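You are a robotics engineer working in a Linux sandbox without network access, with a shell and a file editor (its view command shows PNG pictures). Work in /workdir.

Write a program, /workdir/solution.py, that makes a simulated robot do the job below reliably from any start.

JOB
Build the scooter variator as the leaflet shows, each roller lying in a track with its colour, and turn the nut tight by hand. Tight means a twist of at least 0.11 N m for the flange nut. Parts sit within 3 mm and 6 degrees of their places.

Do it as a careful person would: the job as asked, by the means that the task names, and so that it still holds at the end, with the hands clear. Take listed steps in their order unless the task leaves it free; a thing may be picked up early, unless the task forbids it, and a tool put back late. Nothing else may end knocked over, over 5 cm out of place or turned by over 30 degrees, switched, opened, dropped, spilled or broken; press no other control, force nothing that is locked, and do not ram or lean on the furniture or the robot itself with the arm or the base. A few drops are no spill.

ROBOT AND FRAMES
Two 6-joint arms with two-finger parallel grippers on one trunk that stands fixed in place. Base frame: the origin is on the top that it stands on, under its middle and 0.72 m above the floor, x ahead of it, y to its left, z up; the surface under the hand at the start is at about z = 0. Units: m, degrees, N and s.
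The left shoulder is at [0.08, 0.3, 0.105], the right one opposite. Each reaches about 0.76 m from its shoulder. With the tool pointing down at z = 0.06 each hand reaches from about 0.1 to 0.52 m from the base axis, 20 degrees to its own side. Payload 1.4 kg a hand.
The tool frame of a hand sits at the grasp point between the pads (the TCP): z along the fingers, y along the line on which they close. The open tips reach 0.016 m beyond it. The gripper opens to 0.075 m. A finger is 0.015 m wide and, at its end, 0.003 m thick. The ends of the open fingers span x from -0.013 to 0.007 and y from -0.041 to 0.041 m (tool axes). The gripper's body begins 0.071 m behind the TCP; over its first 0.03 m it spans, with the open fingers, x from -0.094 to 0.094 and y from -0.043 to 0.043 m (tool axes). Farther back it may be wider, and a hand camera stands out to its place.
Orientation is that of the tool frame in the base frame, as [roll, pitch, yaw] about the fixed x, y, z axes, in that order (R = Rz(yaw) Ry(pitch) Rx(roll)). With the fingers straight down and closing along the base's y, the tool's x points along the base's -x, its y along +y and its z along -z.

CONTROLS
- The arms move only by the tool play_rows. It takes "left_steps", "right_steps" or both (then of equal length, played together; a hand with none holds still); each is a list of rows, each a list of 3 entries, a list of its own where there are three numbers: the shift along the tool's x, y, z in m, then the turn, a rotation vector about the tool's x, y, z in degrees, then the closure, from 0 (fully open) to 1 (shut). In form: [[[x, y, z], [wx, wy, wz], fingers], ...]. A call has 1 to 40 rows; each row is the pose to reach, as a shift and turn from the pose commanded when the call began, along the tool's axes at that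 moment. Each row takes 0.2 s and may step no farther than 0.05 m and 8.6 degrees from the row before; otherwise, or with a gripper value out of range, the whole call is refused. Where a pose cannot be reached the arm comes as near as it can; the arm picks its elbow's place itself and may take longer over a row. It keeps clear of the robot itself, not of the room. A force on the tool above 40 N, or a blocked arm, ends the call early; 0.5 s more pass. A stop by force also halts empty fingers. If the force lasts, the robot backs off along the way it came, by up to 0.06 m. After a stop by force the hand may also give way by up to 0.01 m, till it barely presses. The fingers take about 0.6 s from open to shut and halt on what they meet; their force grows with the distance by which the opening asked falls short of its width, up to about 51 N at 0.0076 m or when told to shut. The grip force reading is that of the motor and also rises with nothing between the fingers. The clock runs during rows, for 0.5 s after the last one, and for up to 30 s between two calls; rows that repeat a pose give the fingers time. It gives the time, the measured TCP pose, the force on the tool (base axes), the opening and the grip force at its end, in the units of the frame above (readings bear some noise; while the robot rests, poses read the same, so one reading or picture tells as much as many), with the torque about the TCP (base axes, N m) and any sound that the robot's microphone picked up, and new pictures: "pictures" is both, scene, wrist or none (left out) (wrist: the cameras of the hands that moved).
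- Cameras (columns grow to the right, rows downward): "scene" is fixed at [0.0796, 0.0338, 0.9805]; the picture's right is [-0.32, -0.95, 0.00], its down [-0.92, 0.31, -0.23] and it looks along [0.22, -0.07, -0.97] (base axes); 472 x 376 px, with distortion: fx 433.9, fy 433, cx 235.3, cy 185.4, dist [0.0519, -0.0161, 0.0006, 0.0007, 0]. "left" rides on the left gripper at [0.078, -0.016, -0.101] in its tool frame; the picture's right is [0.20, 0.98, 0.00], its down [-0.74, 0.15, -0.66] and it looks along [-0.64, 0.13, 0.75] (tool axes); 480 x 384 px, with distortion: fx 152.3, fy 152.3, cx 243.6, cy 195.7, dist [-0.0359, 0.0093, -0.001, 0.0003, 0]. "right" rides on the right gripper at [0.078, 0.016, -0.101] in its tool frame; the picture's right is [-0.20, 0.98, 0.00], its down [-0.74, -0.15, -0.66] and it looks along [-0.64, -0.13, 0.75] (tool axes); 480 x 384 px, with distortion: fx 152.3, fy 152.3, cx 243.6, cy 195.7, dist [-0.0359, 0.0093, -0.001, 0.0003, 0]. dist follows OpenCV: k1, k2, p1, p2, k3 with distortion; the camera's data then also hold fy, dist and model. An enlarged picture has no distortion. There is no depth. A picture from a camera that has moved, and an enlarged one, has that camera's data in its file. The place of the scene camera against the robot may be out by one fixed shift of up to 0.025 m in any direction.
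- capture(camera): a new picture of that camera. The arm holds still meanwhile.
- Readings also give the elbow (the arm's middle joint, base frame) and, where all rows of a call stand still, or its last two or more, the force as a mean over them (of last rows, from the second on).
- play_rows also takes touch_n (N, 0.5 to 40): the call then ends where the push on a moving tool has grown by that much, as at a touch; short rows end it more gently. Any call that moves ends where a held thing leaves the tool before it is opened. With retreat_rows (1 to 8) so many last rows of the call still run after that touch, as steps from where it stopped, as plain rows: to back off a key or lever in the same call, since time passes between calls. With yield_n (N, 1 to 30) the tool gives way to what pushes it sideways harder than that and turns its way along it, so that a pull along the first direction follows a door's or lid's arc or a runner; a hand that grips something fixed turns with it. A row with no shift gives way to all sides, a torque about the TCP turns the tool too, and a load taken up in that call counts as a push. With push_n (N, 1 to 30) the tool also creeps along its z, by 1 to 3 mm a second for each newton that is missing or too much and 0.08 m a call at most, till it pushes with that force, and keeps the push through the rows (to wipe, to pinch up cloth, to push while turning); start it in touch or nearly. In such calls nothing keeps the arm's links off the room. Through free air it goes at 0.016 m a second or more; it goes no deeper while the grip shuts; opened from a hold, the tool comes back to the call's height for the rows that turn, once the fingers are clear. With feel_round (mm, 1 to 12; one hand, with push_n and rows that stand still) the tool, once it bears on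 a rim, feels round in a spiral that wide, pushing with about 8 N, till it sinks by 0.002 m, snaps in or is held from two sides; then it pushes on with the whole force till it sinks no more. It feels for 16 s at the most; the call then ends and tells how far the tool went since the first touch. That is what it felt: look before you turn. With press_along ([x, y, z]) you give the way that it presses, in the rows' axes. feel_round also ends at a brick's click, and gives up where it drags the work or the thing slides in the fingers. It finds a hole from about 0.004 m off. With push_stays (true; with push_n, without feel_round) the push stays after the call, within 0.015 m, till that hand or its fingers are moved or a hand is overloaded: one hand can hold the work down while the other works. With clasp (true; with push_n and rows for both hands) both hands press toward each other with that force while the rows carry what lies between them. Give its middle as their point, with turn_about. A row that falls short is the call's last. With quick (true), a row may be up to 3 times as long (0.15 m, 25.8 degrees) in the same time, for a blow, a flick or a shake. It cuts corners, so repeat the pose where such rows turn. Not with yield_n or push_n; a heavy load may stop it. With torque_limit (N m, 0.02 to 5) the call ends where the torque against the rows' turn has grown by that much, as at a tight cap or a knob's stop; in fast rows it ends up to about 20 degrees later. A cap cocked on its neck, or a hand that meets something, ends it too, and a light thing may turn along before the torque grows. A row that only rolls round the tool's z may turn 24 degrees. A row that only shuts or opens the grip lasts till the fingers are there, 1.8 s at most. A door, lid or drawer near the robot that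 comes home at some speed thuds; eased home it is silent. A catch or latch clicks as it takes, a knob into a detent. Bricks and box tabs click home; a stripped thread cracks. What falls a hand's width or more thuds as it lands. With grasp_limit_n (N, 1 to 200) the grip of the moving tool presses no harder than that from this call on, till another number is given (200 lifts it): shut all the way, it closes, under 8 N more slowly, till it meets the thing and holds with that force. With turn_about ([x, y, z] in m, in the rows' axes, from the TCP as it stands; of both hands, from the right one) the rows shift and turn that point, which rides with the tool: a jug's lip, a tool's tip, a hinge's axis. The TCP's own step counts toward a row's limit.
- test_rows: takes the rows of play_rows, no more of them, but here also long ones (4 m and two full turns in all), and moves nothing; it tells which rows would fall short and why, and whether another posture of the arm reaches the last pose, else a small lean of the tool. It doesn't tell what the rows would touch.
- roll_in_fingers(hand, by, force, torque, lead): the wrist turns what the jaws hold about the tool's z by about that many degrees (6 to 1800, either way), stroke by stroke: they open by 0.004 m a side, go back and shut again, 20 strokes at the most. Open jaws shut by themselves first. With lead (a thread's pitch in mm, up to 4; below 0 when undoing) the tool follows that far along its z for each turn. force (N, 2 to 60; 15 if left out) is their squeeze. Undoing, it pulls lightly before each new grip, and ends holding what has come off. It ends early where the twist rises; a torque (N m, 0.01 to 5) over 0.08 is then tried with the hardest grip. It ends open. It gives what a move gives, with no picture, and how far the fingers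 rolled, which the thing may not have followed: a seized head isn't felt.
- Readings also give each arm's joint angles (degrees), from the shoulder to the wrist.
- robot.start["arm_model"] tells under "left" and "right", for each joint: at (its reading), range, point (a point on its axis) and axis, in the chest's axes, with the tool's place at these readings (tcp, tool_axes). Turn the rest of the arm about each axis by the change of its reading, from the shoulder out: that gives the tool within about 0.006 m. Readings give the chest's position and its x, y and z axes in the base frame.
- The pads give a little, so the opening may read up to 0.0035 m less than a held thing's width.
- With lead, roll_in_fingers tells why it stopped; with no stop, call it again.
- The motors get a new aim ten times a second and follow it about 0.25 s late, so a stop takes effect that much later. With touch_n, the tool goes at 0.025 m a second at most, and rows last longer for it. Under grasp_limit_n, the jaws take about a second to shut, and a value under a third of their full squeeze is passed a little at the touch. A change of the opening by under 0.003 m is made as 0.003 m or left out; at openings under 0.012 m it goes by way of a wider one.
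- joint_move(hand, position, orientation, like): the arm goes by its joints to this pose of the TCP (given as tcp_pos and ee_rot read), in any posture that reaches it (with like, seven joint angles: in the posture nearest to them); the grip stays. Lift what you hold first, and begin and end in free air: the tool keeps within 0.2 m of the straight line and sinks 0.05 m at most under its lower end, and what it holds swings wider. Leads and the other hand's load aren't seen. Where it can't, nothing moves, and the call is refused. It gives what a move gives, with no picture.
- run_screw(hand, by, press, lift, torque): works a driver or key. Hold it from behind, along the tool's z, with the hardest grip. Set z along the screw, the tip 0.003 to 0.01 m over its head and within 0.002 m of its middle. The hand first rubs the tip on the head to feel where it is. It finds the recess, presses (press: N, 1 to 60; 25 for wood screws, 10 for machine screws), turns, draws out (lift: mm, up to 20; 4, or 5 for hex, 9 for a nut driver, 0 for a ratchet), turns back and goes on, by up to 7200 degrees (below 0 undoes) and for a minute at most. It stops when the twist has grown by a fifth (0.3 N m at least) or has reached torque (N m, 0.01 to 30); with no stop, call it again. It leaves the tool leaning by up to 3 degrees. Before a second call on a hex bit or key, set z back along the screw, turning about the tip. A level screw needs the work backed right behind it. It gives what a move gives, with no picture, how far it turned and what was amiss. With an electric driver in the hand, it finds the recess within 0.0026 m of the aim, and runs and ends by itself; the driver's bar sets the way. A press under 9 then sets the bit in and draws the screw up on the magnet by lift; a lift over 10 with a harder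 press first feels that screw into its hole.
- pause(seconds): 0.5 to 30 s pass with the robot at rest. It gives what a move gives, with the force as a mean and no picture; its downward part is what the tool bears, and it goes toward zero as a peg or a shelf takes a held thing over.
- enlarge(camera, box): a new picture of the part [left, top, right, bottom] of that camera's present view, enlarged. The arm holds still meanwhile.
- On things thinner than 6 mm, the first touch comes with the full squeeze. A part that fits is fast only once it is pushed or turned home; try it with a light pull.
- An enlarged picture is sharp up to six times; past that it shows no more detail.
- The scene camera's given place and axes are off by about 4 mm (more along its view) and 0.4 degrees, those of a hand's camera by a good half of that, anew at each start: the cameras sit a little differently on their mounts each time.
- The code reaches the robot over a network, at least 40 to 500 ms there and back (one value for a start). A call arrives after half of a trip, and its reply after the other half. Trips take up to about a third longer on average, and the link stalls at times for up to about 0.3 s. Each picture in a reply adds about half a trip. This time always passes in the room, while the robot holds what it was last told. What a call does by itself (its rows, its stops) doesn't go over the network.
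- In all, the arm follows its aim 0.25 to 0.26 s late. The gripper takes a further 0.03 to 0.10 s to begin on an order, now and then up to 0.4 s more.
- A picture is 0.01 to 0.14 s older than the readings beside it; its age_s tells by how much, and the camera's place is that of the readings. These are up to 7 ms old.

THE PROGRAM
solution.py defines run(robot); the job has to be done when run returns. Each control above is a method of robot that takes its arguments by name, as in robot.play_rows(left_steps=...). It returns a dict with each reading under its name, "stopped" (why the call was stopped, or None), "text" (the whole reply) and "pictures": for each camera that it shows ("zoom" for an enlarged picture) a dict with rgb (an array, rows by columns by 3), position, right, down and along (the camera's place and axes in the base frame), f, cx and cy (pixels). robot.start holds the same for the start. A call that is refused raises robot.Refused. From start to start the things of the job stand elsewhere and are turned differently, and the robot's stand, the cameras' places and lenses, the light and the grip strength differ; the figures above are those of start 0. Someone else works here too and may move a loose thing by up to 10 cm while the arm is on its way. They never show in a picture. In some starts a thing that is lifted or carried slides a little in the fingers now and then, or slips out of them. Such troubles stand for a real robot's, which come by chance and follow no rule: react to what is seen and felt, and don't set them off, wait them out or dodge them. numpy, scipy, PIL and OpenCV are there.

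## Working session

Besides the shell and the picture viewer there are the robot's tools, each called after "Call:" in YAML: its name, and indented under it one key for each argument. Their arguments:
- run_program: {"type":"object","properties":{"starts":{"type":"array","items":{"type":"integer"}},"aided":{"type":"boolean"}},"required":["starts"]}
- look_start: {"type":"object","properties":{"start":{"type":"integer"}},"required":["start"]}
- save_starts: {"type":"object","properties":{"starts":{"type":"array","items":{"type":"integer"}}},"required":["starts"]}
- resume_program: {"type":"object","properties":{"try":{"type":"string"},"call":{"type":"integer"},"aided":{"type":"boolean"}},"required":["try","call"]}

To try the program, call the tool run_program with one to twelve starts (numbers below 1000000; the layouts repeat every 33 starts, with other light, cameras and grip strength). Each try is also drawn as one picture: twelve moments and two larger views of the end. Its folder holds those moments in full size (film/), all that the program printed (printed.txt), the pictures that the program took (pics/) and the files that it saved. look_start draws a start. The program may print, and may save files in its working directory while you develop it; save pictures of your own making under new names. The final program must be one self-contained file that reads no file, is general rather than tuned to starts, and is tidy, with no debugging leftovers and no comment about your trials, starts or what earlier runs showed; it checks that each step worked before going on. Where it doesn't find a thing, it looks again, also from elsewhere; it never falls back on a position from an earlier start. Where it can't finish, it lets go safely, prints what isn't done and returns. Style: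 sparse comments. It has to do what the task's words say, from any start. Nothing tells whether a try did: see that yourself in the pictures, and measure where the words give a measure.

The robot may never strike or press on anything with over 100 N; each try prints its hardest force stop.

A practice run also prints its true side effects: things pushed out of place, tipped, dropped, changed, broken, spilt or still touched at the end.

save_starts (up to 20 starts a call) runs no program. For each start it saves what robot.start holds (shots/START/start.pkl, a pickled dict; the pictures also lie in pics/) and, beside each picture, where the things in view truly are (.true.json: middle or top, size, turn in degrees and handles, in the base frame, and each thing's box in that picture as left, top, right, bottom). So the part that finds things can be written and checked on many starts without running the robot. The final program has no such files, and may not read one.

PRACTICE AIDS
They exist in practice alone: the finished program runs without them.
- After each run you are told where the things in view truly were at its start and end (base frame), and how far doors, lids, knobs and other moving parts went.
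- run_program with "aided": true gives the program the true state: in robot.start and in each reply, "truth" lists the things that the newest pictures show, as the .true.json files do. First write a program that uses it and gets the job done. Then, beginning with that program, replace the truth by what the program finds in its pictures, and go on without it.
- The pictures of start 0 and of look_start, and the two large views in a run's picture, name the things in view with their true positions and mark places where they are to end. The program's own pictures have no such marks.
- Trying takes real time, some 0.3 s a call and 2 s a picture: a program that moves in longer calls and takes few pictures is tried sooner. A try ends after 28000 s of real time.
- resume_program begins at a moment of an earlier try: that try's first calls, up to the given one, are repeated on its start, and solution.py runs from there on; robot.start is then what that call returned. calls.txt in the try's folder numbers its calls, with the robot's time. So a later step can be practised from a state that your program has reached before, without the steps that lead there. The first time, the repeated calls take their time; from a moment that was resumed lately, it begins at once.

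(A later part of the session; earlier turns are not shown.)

```bash
cd /workdir && cat src/20_vision.py src/25_kinds.py
```

```text
# ---------------------------------------------------------------- pictures

class Picture:
    """An undistorted picture. Points are given in its camera's frame."""

    def __init__(self, data):
        self.focal = np.array([data["f"], data.get("fy", data["f"])], float)
        self.centre = np.array([data["cx"], data["cy"]], float)
        self.stated = pose(rigid([data["right"], data["down"], data["along"]]), data["position"])
        rgb = np.ascontiguousarray(data["rgb"], np.uint8)
        if data.get("dist") is not None:
            K = np.array([[self.focal[0], 0, self.centre[0]], [0, self.focal[1], self.centre[1]], [0, 0, 1]])
            grid = cv2.initUndistortRectifyMap(K, np.array(data["dist"], float), None, K, rgb.shape[1::-1], cv2.CV_32FC1)
            rgb = cv2.remap(rgb, *grid, cv2.INTER_CUBIC, borderMode=cv2.BORDER_REPLICATE)
        self.size = np.array(rgb.shape[1::-1])
        self.rgb = cv2.GaussianBlur(rgb.astype(np.float32), (0, 0), 0.8)
        self.slopes = [cv2.Sobel(self.rgb, -1, 1 - i, i, scale=1 / 8) for i in (0, 1)]
        self.grain = max(0.25, float(np.percentile(norm(self.slopes[0]), 40)))

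    def project(self, points):
        return points[..., :2] / np.maximum(points[..., 2:], 1e-4) * self.focal + self.centre

    def rays(self, pixels):
        xy = (np.asarray(pixels, float) - self.centre) / self.focal
        return np.concatenate([xy, np.ones_like(xy[..., :1])], -1)

    def inside(self, pixels, margin=3):
        return ((pixels > margin) & (pixels < self.size - 1 - margin)).all(-1)

    @staticmethod
    def sample(image, pixels):
        grid = pixels.reshape(len(pixels), -1, 2).astype(np.float32)
        values = cv2.remap(image, grid[..., 0], grid[..., 1], cv2.INTER_LINEAR, borderMode=cv2.BORDER_REPLICATE)
        return values.reshape(pixels.shape[:-1] + image.shape[2:])

    def colours(self, points):
        return self.sample(self.rgb, self.project(points))

    def outline(self, shape, T, blockers=()):
        """The visible edge points of a shape at T, with their normals in the picture."""
        eye = inverse(T)[:3, 3]
        points, tangents = shape.edges(eye)
        seen = apply(T, points)
        pixels = self.project(seen)
        along = self.project(seen + 0.1 * MM * tangents @ T[:3, :3].T) - pixels
        keep = self.inside(pixels) & (seen[:, 2] > 0.02) & (norm(along) * seen[:, 2] > 0.025 * MM * self.focal[0])
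        keep[keep] = ~shape.hides(eye, points[keep], -0.2 * MM)
        for other, U, grow in blockers:
            back = inverse(U)
            keep[keep] = ~other.hides(back[:3, 3], apply(back, seen[keep]), grow)
        return points[keep], unit(along[keep])[:, ::-1] * [1, -1]

    def crossings(self, pixels, normals, reach):
        """Offsets and strengths of the three best edges across each normal."""
        offsets = np.arange(-np.ceil(reach) - 1, np.ceil(reach) + 1.1, 0.5)
        beside = normals[:, None, None, ::-1] * [1, -1] * np.array([-2.0, 0, 2])[:, None]
        grid = pixels[:, None, None] + offsets[:, None, None] * normals[:, None, None] + beside
        gx, gy = (self.sample(g, grid).mean(2) for g in self.slopes)
        nx, ny = normals[:, 0, None, None], normals[:, 1, None, None]
        across, along = norm(gx * nx + gy * ny), norm(gx * ny - gy * nx)
        a, b, c = across[:, :-2], across[:, 1:-1], across[:, 2:]
        peak = (b > a) & (b >= c) & (b > 2.2 * self.grain) & (b > 1.8 * along[:, 1:-1])
        where = offsets[1:-1] + 0.25 * (a - c) / np.minimum(a - 2 * b + c, -1e-6) * peak
        strength = np.where(peak, b / self.grain, 0)
        best = np.argsort(-strength, 1)[:, :3]
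        return np.take_along_axis(where, best, 1), np.take_along_axis(strength, best, 1)

    def match(self, shape, T, blockers, reach):
        """Rows of a least-squares fit: slopes by the pose, offsets of the nearest edges, weights."""
        points, normals = self.outline(shape, T, blockers)
        if not len(points):
            return np.zeros((0, 6)), np.zeros(0), np.zeros(0)
        seen = apply(T, points)
        where, strength = self.crossings(self.project(seen), normals, reach)
        worth = np.minimum(1, strength / 10) * np.minimum(1, 3 * strength / (strength[:, :1] + 1e-9))
        worth *= np.clip(1 - (where / (reach + 0.5)) ** 2, 0, 1) ** 2
        pick = np.arange(len(points)), worth.argmax(1)
        n = normals * self.focal / seen[:, 2:]
        slope = np.c_[n, -(n * seen[:, :2]).sum(1) / seen[:, 2]] @ T[:3, :3]
        return np.c_[slope, np.cross(points, slope)], where[pick], worth[pick]


class Fit:
    """A shape's pose in the camera's frame, refined on the edges in the pictures."""

    def __init__(self, pictures, shape, start, prior, covariance, blockers=(), reach=6):
        known, T = np.linalg.inv(covariance), start
        for r in [reach] * 3 + [max(2.5, reach / 2)] * 3 + [2.5] * 2 + [1.5] * 2:
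            rows = [p.match(shape, T, blockers, r) for p in pictures]
            J, offset, weight = (np.concatenate(c) for c in zip(*rows))
            # Errors along an edge go together, so many points count for little more than few.
            scaled = weight * min(1, 40 / (weight.sum() + 1e-9)) / 0.35 ** 2
            self.information = J.T @ (J * scaled[:, None])
            pull = J.T @ (scaled * offset) + known @ between(T, prior)
            T = T @ motion(np.linalg.solve(self.information + known, pull))
        self.pose, self.covariance = T, np.linalg.inv(self.information + known)
        self.count = int(((weight > 0.1) & (np.abs(offset) < 1)).sum())
        self.share = self.count / max(len(offset), 12)

    def weight(self, noise):
        """What the fit tells, given errors of that covariance which more edges would not reduce."""
        return self.information @ np.linalg.inv(np.eye(6) + noise @ self.information)

    def fused(self, prior, covariance, radius):
        """The likeliest pose of a thing of that radius; its apparent size says little about how far off it is."""
        sight = np.r_[inverse(self.pose)[:3, 3] * 0.1 * MM / radius, 0, 0, 0]
        weight = self.weight(spread(0.15, 0.2 * MM / radius / DEG) + np.outer(sight, sight))
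        return prior @ motion(np.linalg.solve(weight + np.linalg.inv(covariance), weight @ between(prior, self.pose)))


def search(picture, shape, poses, reach, blockers=()):
    """Slides each pose across the picture by up to reach; gives (score, slid pose, pose), the best first."""
    results, channels = [], {}
    for T in poses:
        points, normals = picture.outline(shape, T, blockers)
        if len(points) < 12:
            continue
        some = np.linspace(0, len(points) - 1, min(len(points), 160)).astype(int)
        seen, normals = apply(T, points[some]), normals[some]
        depth = np.median(seen[:, 2])
        n = int(min(reach / depth * picture.focal[0], 300) / 2) + 1
        bins = np.round(np.arctan2(normals[:, 1], normals[:, 0]) / np.pi * 8).astype(int) % 8
        total = np.zeros((2 * n + 1, 2 * n + 1), np.float32)
        for (u, v), k in zip(np.round(picture.project(seen) / 2).astype(int), bins):
            if (k, n) not in channels:
                channels[k, n] = np.pad(edge_channel(picture, k), n)
            total += channels[k, n][v:v + 2 * n + 1, u:u + 2 * n + 1]
        v, u = np.unravel_index(total.argmax(), total.shape)
        slide = 2 * np.array([u - n, v - n]) / picture.focal * depth
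        results.append((total[v, u] / max(len(seen), 30), shift(*slide) @ T, T))
    return sorted(results, key=lambda r: -r[0])


def edge_channel(picture, k):
    """Half-size map of how well edges with the k-th of eight directions show."""
    store = picture.__dict__.setdefault("channels", {})
    if k not in store:
        c, s = np.cos(k * np.pi / 8), np.sin(k * np.pi / 8)
        gx, gy = picture.slopes
        clear = norm(gx * c + gy * s) - 1.5 * norm(gx * s - gy * c) - 1.5 * picture.grain
        clear = np.clip(clear / (5 * picture.grain), 0, 1).astype(np.float32)
        store[k] = cv2.GaussianBlur(cv2.dilate(clear, np.ones((3, 3))), (0, 0), 1.5)[::2, ::2]
    return store[k]




# ---------------------------------------------------------------- the parts

TIP = np.array([1.2, 0, 16]) * MM
DOWN = turn(Y, 180)
PITCHES = np.arange(-40, 41, 10.0)


def grasps(floor, step):
    """Tool poses on a part's axis, with the lowest corner of the fingertips at a height of floor mm."""
    return np.array([turn(Z, yaw) @ shift(z=(floor + 5.3 * abs(np.sin(pitch * DEG))) * MM) @ DOWN @ turn(Y, pitch) @ shift(*-TIP)
                     for pitch in PITCHES for yaw in range(0, 360, step)])


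def spins(step):
    return turn(Z, np.arange(0, 360, step))


def upright(z0, z1, radius=0.0, half=(0, 0)):
    return Solid(pose(), z0, z1, radius, half)


class Kind:
    """A sort of part. Its frame has z up as it lies on the table and in the variator. Sizes are given in mm.

    It looks the same after each of its symmetries. Coming down to its seat, it may first touch at mouth above it,
    and it is let go at drop above it."""

    def __init__(self, name, shape, solids, width, holds, symmetries, period, mouth, drop=0.0, rest=0.0):
        self.name, self.shape, self.solids, self.grasps, self.symmetries = name, shape, solids, holds, symmetries
        self.width, self.mouth, self.drop, self.rest = width * MM, mouth * MM, drop * MM, rest * MM
        self.rise = max(self.mouth - self.drop + 0.01, 0.02)
        self.middle = (shape.points.max(0) + shape.points.min(0)) / 2 * Z
        self.radius = norm(shape.points - self.middle).max()
        self.turns = turn(Z, np.arange(0, period, 10) if period else [0])
        self.axis = Y if rest else Z * (period == 0)


def roller(colour):
    holds = (spins(180)[:, None] @ DOWN @ turn(Y, PITCHES) @ shift(*2 * MM * Z - TIP)).reshape(-1, 4, 4)
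    symmetries = (spins(180)[:, None] @ turn(Y, np.arange(-80, 81, 10))).reshape(-1, 4, 4)
    return Kind(colour + " roller", roller_shape(), [Solid(turn(X, 90), -7, 7, 9)], 14, holds, symmetries, 180, 8.5, 3.5, 19.2)


SLEEVE = Kind("sleeve", ring_shape(7.18, 10.55, 39.2, 0.9), [upright(0, 39, 10.5)], 21, grasps(28, 15), spins(15), 0, 72, 4)
RED, GREEN = roller("red"), roller("green")
PLATE = Kind("ramp plate", plate_shape(), [upright(0, 3.4, 51), upright(0, 11, 14)], 28, grasps(5, 15), spins(120), 120, 33)
PIECE = Kind("slide piece", piece_shape(), [upright(0, 17, half=(7, 9))], 18, grasps(9.5, 180), spins(360), 360, 12.5)
SPACER = Kind("spacer", ring_shape(7.18, 12.98, 8, 0.35), [upright(0, 8, 13)], 26, grasps(2, 15), spins(15), 0, 22)
NUT = Kind("nut", nut_shape(), [upright(0, 2.4, 12), upright(0, 12, 9)], 17, grasps(4.2, 60), spins(60), 60, 7.6)
STOCK = {SLEEVE: 1, RED: 3, GREEN: 3, PLATE: 1, PIECE: 3, SPACER: 1, NUT: 1}
FIXTURE = fixture_shape()

TRACK_SEATS = turn(Z, TRACKS) @ shift(25 * MM, 0, 53 * MM)
SEATS = {SLEEVE: [shift(z=22.8 * MM)], PLATE: [turn(Z, FINS[0]) @ shift(z=62 * MM)], SPACER: [shift(z=73 * MM)],
         PIECE: turn(Z, FINS) @ shift(42.1 * MM, 0, 57.7 * MM), NUT: [shift(z=87.5 * MM)]}


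class Part:
    def __init__(self, kind, T):
        self.kind, self.pose = kind, T

    def middle(self):
        return apply(self.pose, self.kind.middle)

    def solids(self):
        return [solid.moved(self.pose) for solid in self.kind.solids]
```

```bash
cd /workdir && cat src/30_kinematics.py src/33_eye.py src/35_arm.py
```

```text
# ---------------------------------------------------------------- kinematics

# Joints: base turn, shoulder, elbow, wrist pitch, wrist yaw, roll; degrees, the same way round on both arms.
LOW = np.array([-145, -88, -88, -88, -88, -118.0])
HIGH = np.array([145, 118, 85, 88, 88, 118.0])
AXES = [Z, Y, Y, Y, -Z, X]
LINKS = [shift(0.02), shift(z=0.264), shift(0.245, 0, 0.06), shift(0.074), pose(), shift(0.1662, 0, -0.044) @ turn(Y, 90)]


def chain(base, q):
    """The frames of the six joints and of the tool."""
    frames, T = [], base
    for i in range(6):
        frames.append(T @ turn(AXES[i], q[..., i]))
        T = frames[-1] @ LINKS[i]
    return frames + [T]


def solve(base, tool):
    """Joint angles for a tool pose; NaN where it is too far off."""
    wrist = inverse(base) @ tool @ inverse(LINKS[5])
    swing = heading(wrist[..., :3, 3])
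    wrist = shift(-LINKS[0][0, 3]) @ turn(Z, -swing) @ wrist
    pitch = np.arctan2(-wrist[..., 2, 0], wrist[..., 0, 0])
    yaw = -np.arcsin(wrist[..., 1, 0].clip(-1, 1)) / DEG
    roll = heading((turn(Z, yaw) @ turn(Y, -pitch / DEG) @ wrist)[..., 1:3, 1])
    out, up = wrist[..., 0, 3] - LINKS[3][0, 3] * np.cos(pitch), wrist[..., 2, 3] + LINKS[3][0, 3] * np.sin(pitch)
    upper, fore = norm(LINKS[1][:3, 3]), norm(LINKS[2][:3, 3])
    cosine = (out ** 2 + up ** 2 - upper ** 2 - fore ** 2) / (2 * upper * fore)
    bend = np.where(np.abs(cosine) < 0.97, np.arccos(cosine.clip(-1, 1)), np.nan)
    shoulder = (np.arctan2(out, up) - np.arctan2(fore * np.sin(bend), upper + fore * np.cos(bend))) / DEG
    elbow = (bend - np.arctan2(LINKS[2][0, 3], LINKS[2][2, 3])) / DEG
    return np.stack([swing, shoulder, elbow, pitch / DEG - shoulder - elbow, yaw, roll], -1)


def leeway(q):
    """Degrees to the nearest joint limit."""
    return np.nan_to_num(np.minimum(q - LOW, HIGH - q).min(-1), nan=-99)


class Linkage:
    """Where an arm truly is for its readings: joint offsets, sag, the base's and the camera's seat."""
    SAG = np.array([0, 1.5, -1, 10, 11, 0])
    DOUBT = np.r_[[2.5] * 6, 0, 1.5, 2, 5, 6, 8, [3 * MM] * 3, [0.8 * DEG] * 3, [2 * MM] * 3, [0.3 * DEG] * 3]

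    def __init__(self, base, mount, errors):
        self.offsets, self.sag = errors[:6], self.SAG + errors[6:12]
        self.base, self.mount = base @ motion(errors[12:18]), mount @ motion(errors[18:])

    def _bend(self, q):
        frames = chain(pose(), q)
        weight = (frames[6] @ shift(-0.02, 0, -0.12))[..., :3, 3]
        levers = [(np.cross(Z, weight - f[..., :3, 3]) * (f[..., :3, :3] @ axis)).sum(-1) for f, axis in zip(frames, AXES)]
        return self.offsets + self.sag * np.stack(levers, -1)

    def frames(self, q):
        return chain(self.base, q + self._bend(q))

    def tool(self, q):
        return self.frames(q)[-1]

    def joints(self, tool):
        q = solve(self.base, tool)
        return q - self._bend(q - self._bend(q))


class Calibration:
    """A Kalman filter. A model is a function that gives a pose in a camera's frame for a state."""

    def __init__(self):
        self.state, self.covariance = np.zeros(0), np.zeros((0, 0))

    def enrol(self, doubt):
        n = len(self.state)
        self.state = np.r_[self.state, 0 * doubt]
        self.covariance = np.pad(self.covariance, (0, len(doubt))) + np.diag(np.r_[np.zeros(n), doubt ** 2])
        return slice(n, len(self.state))

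    def _slopes(self, model):
        T = model(self.state)
        return T, np.array([between(T, model(self.state + e)) / 1e-5 for e in 1e-5 * np.eye(len(self.state))]).T

    def expect(self, model):
        T, J = self._slopes(model)
        return T, J @ self.covariance @ J.T

    def learn(self, model, fit, noise):
        """noise is what the model leaves unexplained, as a covariance in the camera's frame."""
        carry = adjoint(inverse(fit.pose))
        weight = fit.weight(carry @ noise @ carry.T)
        before = self.state
        for _ in range(2):
            T, J = self._slopes(model)
            gain = self.covariance @ J.T @ np.linalg.solve(np.eye(6) + weight @ J @ self.covariance @ J.T, weight)
            self.state = before + gain @ (between(T, fit.pose) + J @ (self.state - before))
        self.covariance -= gain @ J @ self.covariance
        self.covariance = (self.covariance + self.covariance.T) / 2


# ---------------------------------------------------------------- cameras

class Eye:
    """A camera whose true pose the calibration learns."""
    NOISE = spread(0.35, 0.1)

    def __init__(self, robot, name, calibration):
        self.robot, self.name, self.calibration = robot, name, calibration
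        self.lens = Picture(robot.start["pictures"][name])

    def blockers(self):
        return []

    def capture(self):
        return Picture(self.robot.capture(camera=self.name)["pictures"][self.name])

    def zoom(self, point, radius):
        seen, size = apply(inverse(self.camera()), point), self.lens.size
        half = size / 2 * np.clip(radius * norm(seen) / seen[2] ** 2 * self.lens.focal[1] / (size[1] / 2), 1 / 6, 1)
        centre = np.clip(self.lens.project(seen), half, size - half)
        box = np.round([centre - half, centre + half]).astype(int).ravel().tolist()
        return Picture(self.robot.enlarge(camera=self.name, box=box)["pictures"]["zoom"])

    def onto(self, point, height):
        """Where the line of sight through a point meets that height."""
        eye = self.camera()[:3, 3]
        return eye + (point - eye) * (height - eye[2]) / (point[2] - eye[2])

    def doubt(self, T):
        """How unsure the camera's own pose makes a thing at T."""
        seen, covariance = self.calibration.expect(lambda state: inverse(self.camera(state)) @ T)
        carry = adjoint(inverse(seen))
        return covariance + carry @ self.NOISE @ carry.T

    def locate(self, picture, shape, poses, reach, blockers=(), tries=2):
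        """Fits a shape that stands near one of these poses, at the same height."""
        camera, blockers = self.camera(), self.blockers() + list(blockers)
        middle = shape.points.mean(0)
        fits = []
        found = search(picture, shape, inverse(camera) @ poses, reach, blockers)
        for score, seen, start in found[:tries]:
            height = apply(camera @ start, middle)[2]
            for again in True, False:
                point = apply(camera @ seen, middle)
                T = shift(*self.onto(point, height) - point) @ camera @ seen
                seen = inverse(camera) @ T
                if again:
                    seen = (search(picture, shape, [seen], reach / 2, blockers) or [(0, seen)])[0][1]
            if not fits:
                doubt = self.doubt(T)
            upright_doubt = adjoint(pose(T[:3, :3].T)) @ spread([10, 10, 0.3], [0.3, 0.3, 10]) @ adjoint(pose(T[:3, :3]))
            fits.append(Fit([picture], shape, seen, seen, doubt + upright_doubt, blockers))
        return max(fits, key=lambda fit: fit.share, default=None)


class SceneCamera(Eye):
    NOISE = spread(1, 0.05)

    def __init__(self, robot, calibration):
        super().__init__(robot, "scene", calibration)
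        self.slot = calibration.enrol(np.r_[[12 * MM] * 3, [0.4 * DEG] * 3])

    def camera(self, state=None):
        return self.lens.stated @ motion((self.calibration.state if state is None else state)[self.slot])
# ---------------------------------------------------------------- arms

OPEN = 0.075
LOOKOUT = (-25, 15, 80)


class Arm(Eye):
    """Moves by joint angles, which it turns into rows; q is where the joints read, aim where they are told to be."""

    def __init__(self, robot, side, calibration):
        super().__init__(robot, side, calibration)
        self.outward = 1 if side == "left" else -1
        self.base = shift(*robot.start["chest position"]) @ shift(0.06, 0.3 * self.outward)
        self.rest = np.r_[60 * self.outward, LOOKOUT, 0, 0]
        self.note(robot.start)
        self.mount = inverse(chain(self.base, self.q)[-1]) @ self.lens.stated
        self.slot = calibration.enrol(Linkage.DOUBT)
        self.aim, self.closure = self.q, 0.0
        self.load, self.grasped = None, None

    def note(self, reply):
        rot = Rotation.from_euler("xyz", reply[self.name + "_ee_rot"], degrees=True).as_matrix()
        self.q = solve(self.base, pose(rot, reply[self.name + "_tcp_pos"]))
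        self.opening, self.twist = reply[self.name + "_gripper_width"], reply[self.name + "_torque"][2]
        return reply

    def linkage(self, state=None):
        return Linkage(self.base, self.mount, (self.calibration.state if state is None else state)[self.slot])

    def tool(self):
        return self.linkage().tool(self.q)

    def camera(self, state=None):
        linkage = self.linkage(state)
        return linkage.tool(self.q) @ linkage.mount

    def blockers(self):
        """The fingers and what they hold."""
        tool = inverse(self.linkage().mount)
        held = [(self.load.kind.shape, tool @ self.load.pose, 1 * MM)] if self.load else []
        return [(finger_shape(self.opening), tool, 1 * MM)] + held

    def anchor(self):
        """Makes the commanded pose known again."""
        T = chain(self.base, self.aim)[-1]
        angles = Rotation.from_matrix(T[:3, :3]).as_euler("xyz", degrees=True)
        self.note(self.robot.joint_move(hand=self.name, position=T[:3, 3].tolist(), orientation=angles.tolist()))

    def play(self, waypoints, pace=0.035, **options):
        aims = [self.aim]
        for q in np.clip(waypoints, LOW, HIGH):
            tools = chain(self.base, np.linspace(aims[-1], q, 11))[-1]
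            steps = np.array([between(a, b) for a, b in zip(tools, tools[1:])])
            rows = int(10 * max(norm(steps[:, :3]).max() / pace, norm(steps[:, 3:]).max() / (7.5 * DEG))) + 1
            aims += list(np.linspace(aims[-1], q, rows + 1)[1:])
        aims = np.array(aims[1:])
        for first in range(0, len(aims), 40):
            here, some = chain(self.base, self.aim)[-1], aims[first:first + 40]
            steps = [between(here, T) for T in chain(self.base, some)[-1]]
            rows = [[s[:3].tolist(), (s[3:] / DEG).tolist(), self.closure] for s in steps]
            reply = self.note(self.robot.play_rows(**{self.name + "_steps": rows}, **options))
            self.aim = some[-1]
            if reply["stopped"]:
                self.aim = self.q
                self.anchor()
            if self.load and self.opening < self.load.kind.width - 5 * MM:
                kind, self.load = self.load.kind, None
                raise Setback(f"the {kind.name} slipped")
            if reply["stopped"] and "torque_limit" not in options:
                raise Setback(f"the {self.name} arm was {reply['stopped']}")
        return reply

    def follow(self, waypoints):
        """Passes through the waypoints without cutting their corners."""
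        return self.play([q for q in waypoints for _ in range(2)][:-1], pace=0.04 if self.load is None else 0.025)

    def glide(self, tool):
        """Goes to a pose near by in a straight line."""
        linkage = self.linkage()
        here = linkage.tool(self.aim)
        step = between(here, tool)
        n = 1 + int(max(norm(step[:3]) / 0.012, norm(step[3:]) / (6 * DEG)))
        q = linkage.joints(np.array([here @ motion(step * k / n) for k in range(1, n + 1)]))
        if leeway(q).min() < -3:
            raise Setback(f"the {self.name} arm can't get there")
        self.play(q)

    def nudge(self, step):
        self.glide(shift(*step) @ self.linkage().tool(self.aim))

    def miss(self, tool, point):
        """How far a point of the tool's frame, and the aim for it, are from where that pose has it."""
        return [apply(tool, point) - apply(self.linkage().tool(q), point) for q in (self.q, self.aim)]

    def settle(self, tool, point, tolerance):
        """Works against the joints' friction until the point is in place."""
        for _ in range(16):
            miss, _ = self.miss(tool, point)
            if norm(miss[:2]) < tolerance and abs(miss[2]) < 1.5 * MM:
                break
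            self.nudge(miss * [0.7, 0.7, 0.5])

    def lower(self, tool, point, step=2.5 * MM, lag=8 * MM):
        """Comes down to a pose, holding its course, or till something bears the tool. Gives how far short it ends."""
        for _ in range(120):
            miss, aimed = self.miss(tool, point)
            if miss[2] > -0.4 * MM or aimed[2] - miss[2] > lag:
                break
            side = np.clip(0.7 * miss - aimed, -6 * MM, 6 * MM) + aimed
            self.nudge([*side[:2], np.clip(0.7 * miss[2], -step, -0.8 * MM)])
        return -miss[2]

    def press(self, tool, point, lag):
        """Goes down along a guide, giving way sideways, till it is there or trails its aim by lag. Gives how far short it ends."""
        for _ in range(60):
            miss, aimed = self.miss(tool, point)
            trail = aimed[2] - miss[2]
            if miss[2] > -0.4 * MM or trail > lag:
                break
            down = np.clip(0.7 * miss[2], -5 * MM, -1.5 * MM)
            self.nudge([*(aimed - 0.7 * miss)[:2], down])
        return -miss[2]

    def grip(self, opening, **options):
        self.closure = float(np.clip(1 - opening / OPEN, 0, 1))
        return self.play([self.aim], **options)

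    def measure_fingers(self):
        """Learns where the camera sits against the fingers."""
        def model(state):
            return inverse(self.linkage(state).mount)

        for opening in 0.024, OPEN:
            self.grip(opening)
            picture, shape = self.zoom(apply(self.tool(), -0.006 * Z), 0.022 + opening / 2.6), finger_shape(opening)
            T, covariance = self.calibration.expect(model)
            carry = adjoint(inverse(T))
            noise = spread([0.1, 0.1, 0.3 if opening == OPEN else 2], 0.05)
            fit = Fit([picture], shape, search(picture, shape, [T], 0.007)[0][1], T, covariance + carry @ noise @ carry.T, reach=8)
            if fit.share > 0.5:
                self.calibration.learn(model, fit, noise)
        return fit.share > 0.5
```

```bash
cd /workdir && cat src/40_room.py src/50_survey.py
```

```text
# ---------------------------------------------------------------- keeping clear

# Rows of balls that cover an arm: the frame, the two ends and the radius, in mm.
ARM_BALLS = [(1, (0, 0, 160), (0, 0, 264), 46), (2, (0, 0, 40), (245, 0, 60), 40), (3, (74, 0, -10), (74, 0, 65), 38),
             (5, (0, 0, 0), (60, 0, 0), 36), (6, (88, 16, -115), (20, 0, -122), 26), (6, (88, -16, -115), (20, 0, -122), 26),
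             *[(6, (x, -48, -82), (x, 48, -82), 24) for x in (-76, -44, -12)]]


def finger_points(opening):
    points = []
    for side in -1, 1:
        levels = finger_corners(side, opening)
        for lower, upper, n in zip(levels, levels[1:], (3, 4, 4)):
            for front_in, front_out, back_out, back_in in np.linspace(lower, upper, n, endpoint=False):
                count = int(min(6, (front_in[0] - back_in[0]) / 5)) + 1
                points += [*np.linspace(front_in, back_in, count), *np.linspace(front_out, back_out, count)]
        points += list(levels[-1])
    return np.array(points) * MM


def arm_balls(frames, opening, load=None):
    """Centres and radii of balls over the arm, its fingers and the part that they hold."""
    fingers = finger_points(opening)
    centres, radii = [apply(frames[6], fingers)], [0.05 * (TIP[2] - fingers[:, 2])]
    for frame, a, b, radius in ARM_BALLS:
        row = np.linspace(a, b, 2 + int(norm(np.subtract(a, b)) / radius)) * MM
        centres.append(apply(frames[frame], row))
        radii.append(np.full(len(row), (radius + 3) * MM))
    if load is not None:
        points = load.kind.shape.points[::4]
        centres.append(apply(frames[6] @ load.pose, points))
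        radii.append(np.zeros(len(points)))
    return np.concatenate(centres, -2), np.concatenate(radii)


def arm_solids(arm, parked):
    frames = arm.linkage().frames(arm.rest if parked else arm.q)
    return [Solid(frames[1], -30, 320, 50), Solid(frames[2] @ shift(0, 0, 0.045) @ turn(Y, 90), -50, 290, 55),
            Solid(frames[6], -240, 20, 70, half=(45, 0))]


class Room:
    """What is known to stand on the table."""

    def __init__(self, arms):
        self.arms, self.loose, self.built = arms, [], []
        self.fixture, self.leaflet, self.strips = None, None, []
        self.stand = [upright(0, 52, 54), upright(0, 105, 40), Solid(shift(z=0.1) @ turn(Y, -22), 0, 900, 28)]
        for arm in arms:
            self.stand += [Solid(arm.base, -105, 50, 52), Solid(arm.base, -105, -99, half=(38, 102))]

    def solids(self, arm=None, skip=None, loose=True, parked=False):
        solids = self.stand + [s for other in self.arms if other is not arm for s in arm_solids(other, parked)]
        if loose:
            solids += self.strips + [s for part in self.loose if part is not skip for s in part.solids()]
        if self.leaflet is not None:
            solids += [Solid(self.leaflet @ turn(Y, LEAFLET_LEAN) @ shift(0.05), -5, 302, half=(54, 216))]
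        if self.fixture is not None:
            inside = fixture_solids() + [s for part in self.built if part is not skip for s in part.solids()]
            solids += [s.moved(self.fixture) for s in inside]
        return solids

    def gaps(self, arm, q, opening, load=None, skip=None, parked=False):
        """The least distance between the arm and anything else, for each row of joint angles."""
        frames = arm.linkage().frames(np.atleast_2d(q))
        centres, radii = arm_balls(frames, opening, load)
        gaps = (centres[..., 2] - radii).min(1)
        hand = apply(frames[6], np.array([[-0.02, 0, -0.02]]))[:, 0]
        bulky = radii > 0.01
        for solid in self.solids(arm, skip, parked=parked):
            gaps = np.minimum(gaps, (solid.distance(centres[:, bulky]) - radii[bulky]).min(1))
            near = solid.distance(hand) < 0.11
            if near.any():
                gaps[near] = np.minimum(gaps[near], (solid.distance(centres[near]) - radii).min(1))
        return gaps

    def raised(self, arm, q, height):
        """The posture with the tool that much higher, leaning outward as far as it has to."""
        linkage = arm.linkage()
        tool = linkage.tool(q)
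        across = turn(Z, q[0])[:3, 1]
        tools = pose(at=tool[:3, 3] + height * Z) @ turn(across, -np.arange(0, 61, 3)) @ pose(tool[:3, :3])
        options = linkage.joints(tools)
        free = leeway(options) > min(2, leeway(q) - 0.5)
        return options[free.argmax()] if free.any() else q

    def route(self, arm, goal, load=None, skip=None):
        """Waypoints from where the arm is to the goal, as low as they can safely be."""
        opening, linkage = max(arm.opening, OPEN * (1 - arm.closure)), arm.linkage()
        lifts = [(self.raised(arm, arm.q, h), self.raised(arm, goal, h)) for h in (0.02, 0.04, 0.06, 0.085, 0.11, 0.15)]
        routes = [[goal]] + [[a, b, goal] for a, b in lifts]
        routes += [[a, b, goal] for a, _ in lifts for _, b in lifts]
        for a, b in lifts + [(arm.q, goal)]:
            for posture in TUCKED:
                tuck = [np.r_[q[0], posture, 0, q[5]] for q in (a, b)]
                routes += [[a, (tuck[0] + tuck[1]) / 2, b, goal], [a, *tuck, b, goal]]
        best = (-1, None)
        for index, waypoints in enumerate(sorted(routes, key=lambda w: self.length(arm, w))):
            q = np.vstack([np.linspace(a, b, 2 + int((np.abs(b - a) * [1, 1, 1, 0.6, 0.6, 0.3]).max()))
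                           for a, b in zip([arm.q] + waypoints, waypoints)])
            tips = apply(linkage.tool(q), TIP[None])[:, 0]
            gaps = self.gaps(arm, q, opening, load, skip)
            wanted = np.minimum(0.016, np.minimum(0.7 * gaps[0] + 0.25 * norm(tips - tips[0]),
                                                  0.7 * gaps[-1] + 0.25 * norm(tips - tips[-1])))
            wanted = np.minimum(wanted, min(gaps[0], gaps[-1]) + 0.25 * np.minimum(norm(tips - tips[0]), norm(tips - tips[-1])))
            lowest = tips[:, 2] - (load is not None) * self.hanging(load)
            high = np.minimum(0.045, np.minimum(lowest[0] + norm((tips - tips[0])[:, :2]), lowest[-1] + norm((tips - tips[-1])[:, :2])))
            spare = min((gaps - wanted).min(), (lowest - high + 0.003).min())
            if spare >= 0:
                return waypoints
            best = max(best, (spare, waypoints), key=lambda b: b[0])
        if best[0] < -0.008:
            raise Trouble(f"the {arm.name} arm finds no clear way")
        return best[1]

    @staticmethod
    def hanging(load):
        return 0 if load is None else max(0, apply(load.pose, load.kind.shape.points)[:, 2].max() - TIP[2])

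    @staticmethod
    def length(arm, waypoints):
        q = np.array([arm.q] + waypoints)
        return norm(np.diff(chain(pose(), q)[-1][:, :3, 3], axis=0)).sum() + 0.0005 * np.abs(np.diff(q, axis=0)).sum()

    def costs(self, arm, tools, opening, rise, skip=None):
        """How awkward it is to come down by rise to each of these tool poses; infinite where it can't be done."""
        _, first, again = np.unique(tools.reshape(-1, 16).round(4) + 0.0, axis=0, return_index=True, return_inverse=True)
        unique = tools.reshape(-1, 4, 4)[first]
        q = np.array([arm.linkage().joints(shift(z=h) @ unique) for h in (0, rise / 2, rise)])
        room = leeway(q).min(0)
        costs, free = np.full(len(unique), np.inf), room > 1.5
        if free.any():
            gaps = np.min([self.gaps(arm, level[free], opening, skip=skip, parked=True) for level in q], 0) / MM
            costs[free] = np.where(gaps > 0.2, 4 / room[free] + 2 / (gaps.clip(0) + 0.5), np.inf)
        return costs[again.ravel()].reshape(tools.shape[:-2])


TUCKED = [(-8, 22, 62), (-15, 10, 75), (-30, 30, 70)]
LEAFLET_LEAN = 26.4


# ---------------------------------------------------------------- finding things

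CELL = 0.002
GRID = np.stack(np.meshgrid(np.arange(-0.16, 0.8, CELL), np.arange(-0.86, 0.8, CELL), [0.008], indexing="ij"), -1)[:, :, 0]


def tint(rgb):
    logs = np.log(rgb + 6)
    return np.stack([logs[..., 0] - logs[..., 1], logs[..., 2] - logs[..., 1]], -1)


def redness(rgb):
    return np.clip((tint(rgb)[..., 0] - 0.55) / 0.3, 0, 1)


def greenness(rgb):
    return np.clip((-tint(rgb).max(-1) - 0.22) / 0.2, 0, 1)


def blurred(image, sigma):
    return cv2.GaussianBlur(image.astype(np.float32), (0, 0), sigma / CELL)


class Chart:
    """A picture laid flat on the table, with how unlike the table each cell is."""

    def __init__(self, picture, camera):
        seen, sight = apply(inverse(camera), GRID), GRID - camera[:3, 3]
        self.valid = picture.inside(picture.project(seen)) & (seen[..., 2] > 0.03) & (-sight[..., 2] > 0.3 * norm(sight))
        self.rgb = picture.colours(seen)
        tints, level = tint(self.rgb), np.log(self.rgb.mean(-1) + 6)
        middle = self.valid & (GRID[..., 0] > 0) & (GRID[..., 0] < 0.5) & (np.abs(GRID[..., 1]) < 0.6)
        coloured = tints[middle & (norm(tints) > 0.15)]
        counts = cv2.blur(np.histogram2d(*coloured.T, 60, [(-1.5, 1.5)] * 2)[0], (3, 3))
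        usual = np.array(np.unravel_index(counts.argmax(), counts.shape)) / 20 - 1.475
        odd = np.clip((norm(tints - usual) / max(norm(usual), 0.3) - 0.35) / 0.35, 0, 1)
        table = self.valid * (1 - odd)
        darker = blurred(level * table, 0.02) / (blurred(table, 0.02) + 1e-6) - level
        self.odd = np.maximum(odd, np.clip((darker - 0.25) / 0.3, 0, 1))

    def spots(self, image, size, least):
        """Places where a blob of about that radius stands out, the clearest first."""
        near, far = (blurred(image * self.valid, s) / (blurred(self.valid, s) + 1e-6) for s in (0.6 * size, 1.6 * size))
        response = (near - far) * self.valid
        peaks = (response > least) & (response >= cv2.dilate(response, np.ones((2 * int(size / CELL) + 1,) * 2)))
        return GRID[peaks][np.argsort(-response[peaks])]

    def at(self, image, points):
        """Values at points of the table; NaN where it isn't seen."""
        i, j = (np.round((points[..., k] - GRID[0, 0, k]) / CELL).astype(int).clip(0, GRID.shape[k] - 1) for k in (0, 1))
        return np.where(self.valid[i, j], image[i, j], np.nan)


class Survey:
    """Finds the fixture, the leaflet and the loose parts, and keeps the calibration up to date."""

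    def __init__(self, robot):
        self.calibration = Calibration()
        self.arms = [Arm(robot, side, self.calibration) for side in ("left", "right")]
        self.scene = SceneCamera(robot, self.calibration)
        self.slot = self.calibration.enrol(np.array([0.05, 0.05, 0.3]))
        self.room, self.first_fixture, self.charts, self.wide = Room(self.arms), None, [], []
        self.dots, self.bare = np.zeros(len(TRACKS)), None

    def fixture(self, state=None):
        x, y, yaw = (self.calibration.state if state is None else state)[self.slot]
        return self.first_fixture @ shift(x, y) @ turn(Z, yaw / DEG)

    def hidden(self, eye, points):
        """Which points lie behind something that is known, but for loose parts."""
        start = eye.camera()[:3, 3]
        rays = points[:, None] + np.linspace(0, 1, 150)[:, None] ** 2 * (start - points[:, None])
        solids = self.room.solids(eye, loose=False)
        return np.min([s.distance(rays).min(1) for s in solids], 0) < 0.002

    def learn_fixture(self, eye, fit):
        self.calibration.learn(lambda state: inverse(eye.camera(state)) @ self.fixture(state), fit, eye.NOISE)
        self.room.fixture = self.fixture()

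    def built_blockers(self, seen):
        return [(part.kind.shape, seen @ part.pose, 0.7 * MM) for part in self.room.built]

    def find_fixture(self, eye, chart):
        spots = chart.spots(chart.odd, 0.07, 0.2)
        spots = np.array([eye.onto(spot, 0.025) for spot in spots if 0.1 < spot[0] < 0.6]).reshape(-1, 3)
        for spot in spots[~self.hidden(eye, spots)][:4]:
            picture = eye.zoom(spot, 0.13)
            fit = eye.locate(picture, FIXTURE, shift(*spot[:2]) @ turn(Z, np.arange(0, 360, 5)), 0.04, tries=6)
            if fit and fit.share > 0.5 and fit.count > 300:
                T = eye.camera() @ fit.pose
                self.first_fixture = shift(*T[:2, 3]) @ turn(Z, heading(T[:3, 0]))
                self.learn_fixture(eye, fit)
                return True
        return False

    def find_leaflet(self):
        """Sets the leaflet's lower edge and sides where paper meets table in all charts."""
        def rim(inset):
            up = np.array([np.sin(LEAFLET_LEAN * DEG), 0, np.cos(LEAFLET_LEAN * DEG)])
            front = [y * Y + (inset * up if inset > 0 else inset * X) for y in np.linspace(-0.2, 0.2, 14)]
            return np.array(front + [side * (0.21 - inset) * Y + s * up for side in (-1, 1) for s in np.linspace(0.01, 0.2, 7)])

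        def scores(places):
            T, total = pose(at=places * [1, 1, 0]) @ turn(Z, places[:, 2]), 0
            for chart, eye in self.charts:
                sides = []
                for points in apply(T, rim(inset)), apply(T, rim(-inset)):
                    sides.append(chart.at(chart.odd, eye + (points - eye) * (GRID[0, 0, 2] - eye[2]) / (points[..., 2:] - eye[2])))
                total += np.nansum(sides[0] - sides[1], 1)
            return total

        best = np.array([0.52, 0, 0])
        for inset, spans in (0.014, [(0.18, 0.012), (0.6, 0.012), (30, 3)]), (0.005, [(0.016, 0.002), (0.03, 0.003), (4, 1)]):
            places = best + np.stack(np.meshgrid(*[np.arange(-a, a + b / 2, b) for a, b in spans]), -1).reshape(-1, 3)
            total = scores(places)
            best = places[total > total.max() - 0.5]
            best = best[norm((best - best[0]) * [1, 1, 0]) < 0.03].mean(0)
        if total.max() > 10:
            self.room.leaflet = shift(*best[:2]) @ turn(Z, best[2])
        return total.max()

    def missing(self):
        known = [part.kind for part in self.room.loose + self.room.built]
        return [kind for kind, count in STOCK.items() if known.count(kind) < count]

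    @staticmethod
    def resting(eye, kind, T):
        """The pose upright at the height where the part rests, on the same line of sight."""
        middle = eye.onto(apply(T, kind.middle), kind.rest + kind.middle[2])
        return shift(*middle - kind.middle) @ turn(Z, heading(T[:3, 1]) - 90)

    def identify(self, eye, spot, kinds):
        picture, found = eye.zoom(spot, kinds[0].radius + 0.022), []
        for kind in kinds:
            place = eye.onto(spot, kind.rest + kind.middle[2] * (1.7 if kind is SLEEVE else 1))
            fit = eye.locate(picture, kind.shape, shift(*place[:2], kind.rest) @ kind.turns, 0.014)
            if fit:
                found.append((fit.share, Part(kind, self.resting(eye, kind, eye.camera() @ fit.pose))))
        share, part = max(found, key=lambda f: f[0], default=(0, None))
        return part if share > 0.6 else None

    def find_parts(self, eye, chart):
        red, green = redness(chart.rgb), greenness(chart.rgb)
        brass = np.clip((-tint(chart.rgb)[..., 1] - 0.25) / 0.2, 0, 1) * (1 - green) * (1 - red)
        for image, size, kinds in [(red, 0.01, [RED]), (green, 0.01, [GREEN]), (brass, 0.045, [PLATE]),
                                   (chart.odd, 0.01, [SLEEVE, PIECE, SPACER, NUT])]:
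            spots, misses = chart.spots(image, size, 0.255), 0
            spots = spots[np.min([norm((spots - arm.base[:3, 3])[:, :2]) for arm in self.arms], 0) < 0.62]
            for spot in spots[~self.hidden(eye, spots)]:
                if not set(kinds) & set(self.missing()) or misses >= 5:
                    break
                known = [s for part in self.room.loose for s in part.solids()] + self.room.strips * (len(kinds) > 1)
                ray = np.array([eye.onto(spot, z) for z in np.arange(0.002, 0.04, 0.004)])
                if any(s.distance(ray).min() < 0.006 for s in known):
                    continue
                part = self.identify(eye, spot, kinds)
                misses += part is None
                if part and part.kind in self.missing() and all(norm(part.middle() - p.middle()) > 0.012 for p in self.room.loose):
                    self.room.loose.append(part)
                    if part.kind.rest:
                        self.room.strips.append(Solid(part.pose, -19, -6.5, half=(22, 30)))

    def travel(self, arm, q, skip=None):
        for other in self.arms:
            if other is not arm:
                self.park(other)
        arm.follow(self.room.route(arm, q, arm.load, skip))

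    def park(self, arm):
        if np.abs(arm.aim - arm.rest).max() > 1:
            arm.follow(self.room.route(arm, arm.rest, arm.load))

    def lookouts(self):
        """Brings one camera after the other to where it overlooks the table."""
        for arm in self.arms:
            self.park(arm)
        yield self.scene
        for swings in (-45, 0, -85, 55), (-20, -65, 25):
            for arm in self.arms[::-1]:
                for swing in swings:
                    self.travel(arm, np.r_[swing * arm.outward, LOOKOUT, 0, 0])
                    yield arm

    def sight_fixture(self, eye, picture):
        """The fixture's pose as this picture shows it, or None."""
        T, covariance = self.calibration.expect(lambda state: inverse(eye.camera(state)) @ self.fixture(state))
        carry = adjoint(inverse(T))
        covariance = 4 * (covariance + carry @ eye.NOISE @ carry.T)
        blockers = eye.blockers()
        found = search(picture, FIXTURE, [T], 1.5 * np.sqrt(np.trace(covariance[:3, :3])), blockers + self.built_blockers(T))
        if found:
            fit = Fit([picture], FIXTURE, found[0][1], T, covariance, blockers + self.built_blockers(found[0][1]), reach=7)
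            if fit.share > 0.5 and fit.count > 40:
                self.learn_fixture(eye, fit)
                if not self.room.built:
                    rgb = picture.colours(apply(fit.pose @ turn(Z, TRACKS), [[44 * MM, 0, 51 * MM]])[:, 0])
                    self.dots += redness(rgb) - greenness(rgb)
                return eye.camera() @ fit.pose
        return None

    def viewpoints(self, arm, target, distances):
        """Postures on the near side from which the camera has the target in clear view."""
        linkage = arm.linkage()
        turns = turn(Z, np.arange(0, 360, 20))[:, None, None] @ DOWN @ turn(Y, [-30, -15, 0, 15])[:, None] @ turn(X, [-20, 0, 20])
        sight = apply(linkage.mount, unit(np.array([0, 0.3, 1])) * np.array(distances)[:, None])
        q = linkage.joints((shift(*target) @ turns.reshape(-1, 1, 4, 4) @ pose(at=-sight)).reshape(-1, 4, 4))
        q = q[leeway(q) > 6]
        tools = linkage.tool(q)
        q = q[(tools[:, 0, 3] < target[0] + 0.02) & (tools[:, 2, 3] > 0.09)]
        return q[self.room.gaps(arm, q, OPEN, parked=True) > 0.03] if len(q) else q

    def calibrate(self, arm):
        """Looks at the fixture from postures that differ as much as they can."""
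        middle = apply(self.fixture(), 0.03 * Z)
        swing = np.clip(heading(middle - arm.base[:3, 3]), -85, 85)
        taken, seen = [np.r_[swing, LOOKOUT, 0, 0]], 0
        for _ in range(7):
            self.travel(arm, taken[-1])
            seen += self.sight_fixture(arm, arm.zoom(middle, 0.13 if len(taken) == 1 else 0.1)) is not None
            if len(taken) == 1:
                self.wide.append((arm.capture(), arm, arm.q))
            q = self.viewpoints(arm, middle, [0.17, 0.22, 0.3, 0.38])
            if not len(q):
                break
            taken.append(q[norm((q[:, None] - taken) * [1, 1, 1, 1, 1, 0.5]).min(1).argmax()])
        return seen

    def begin(self):
        for arm in self.arms:
            arm.anchor()
            arm.follow([self.room.raised(arm, arm.q, 0.02), np.r_[arm.q[0], LOOKOUT, 0, 0]])
            for swing in 0, -25, 25, -50:
                arm.follow([np.r_[swing * arm.outward, LOOKOUT, 0, 0]])
                if arm.measure_fingers():
                    break
            else:
                raise Trouble(f"the {arm.name} camera doesn't show its fingers")
        if not any(self.find_fixture(eye, Chart(eye.capture(), eye.camera())) for eye in self.lookouts()):
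            raise Trouble("the fixture was not found")
        if not sum(self.calibrate(arm) for arm in self.arms):
            raise Trouble("the hand cameras don't see the fixture")
        for picture, arm, q in self.wide:
            camera = arm.linkage().tool(q) @ arm.linkage().mount
            self.charts.append((Chart(picture, camera), camera[:3, 3]))
        self.find_leaflet()
        self.take_stock()

    def take_stock(self):
        self.room.loose, self.room.strips, self.bare = [], [], np.zeros(GRID.shape[:2], bool)
        for eye in self.lookouts():
            chart = Chart(eye.capture(), eye.camera())
            self.bare |= chart.valid & (chart.odd < 0.3)
            if self.room.leaflet is None:
                self.charts.append((chart, eye.camera()[:3, 3]))
                self.find_leaflet()
            self.find_parts(eye, chart)
            if not self.missing():
                break
```

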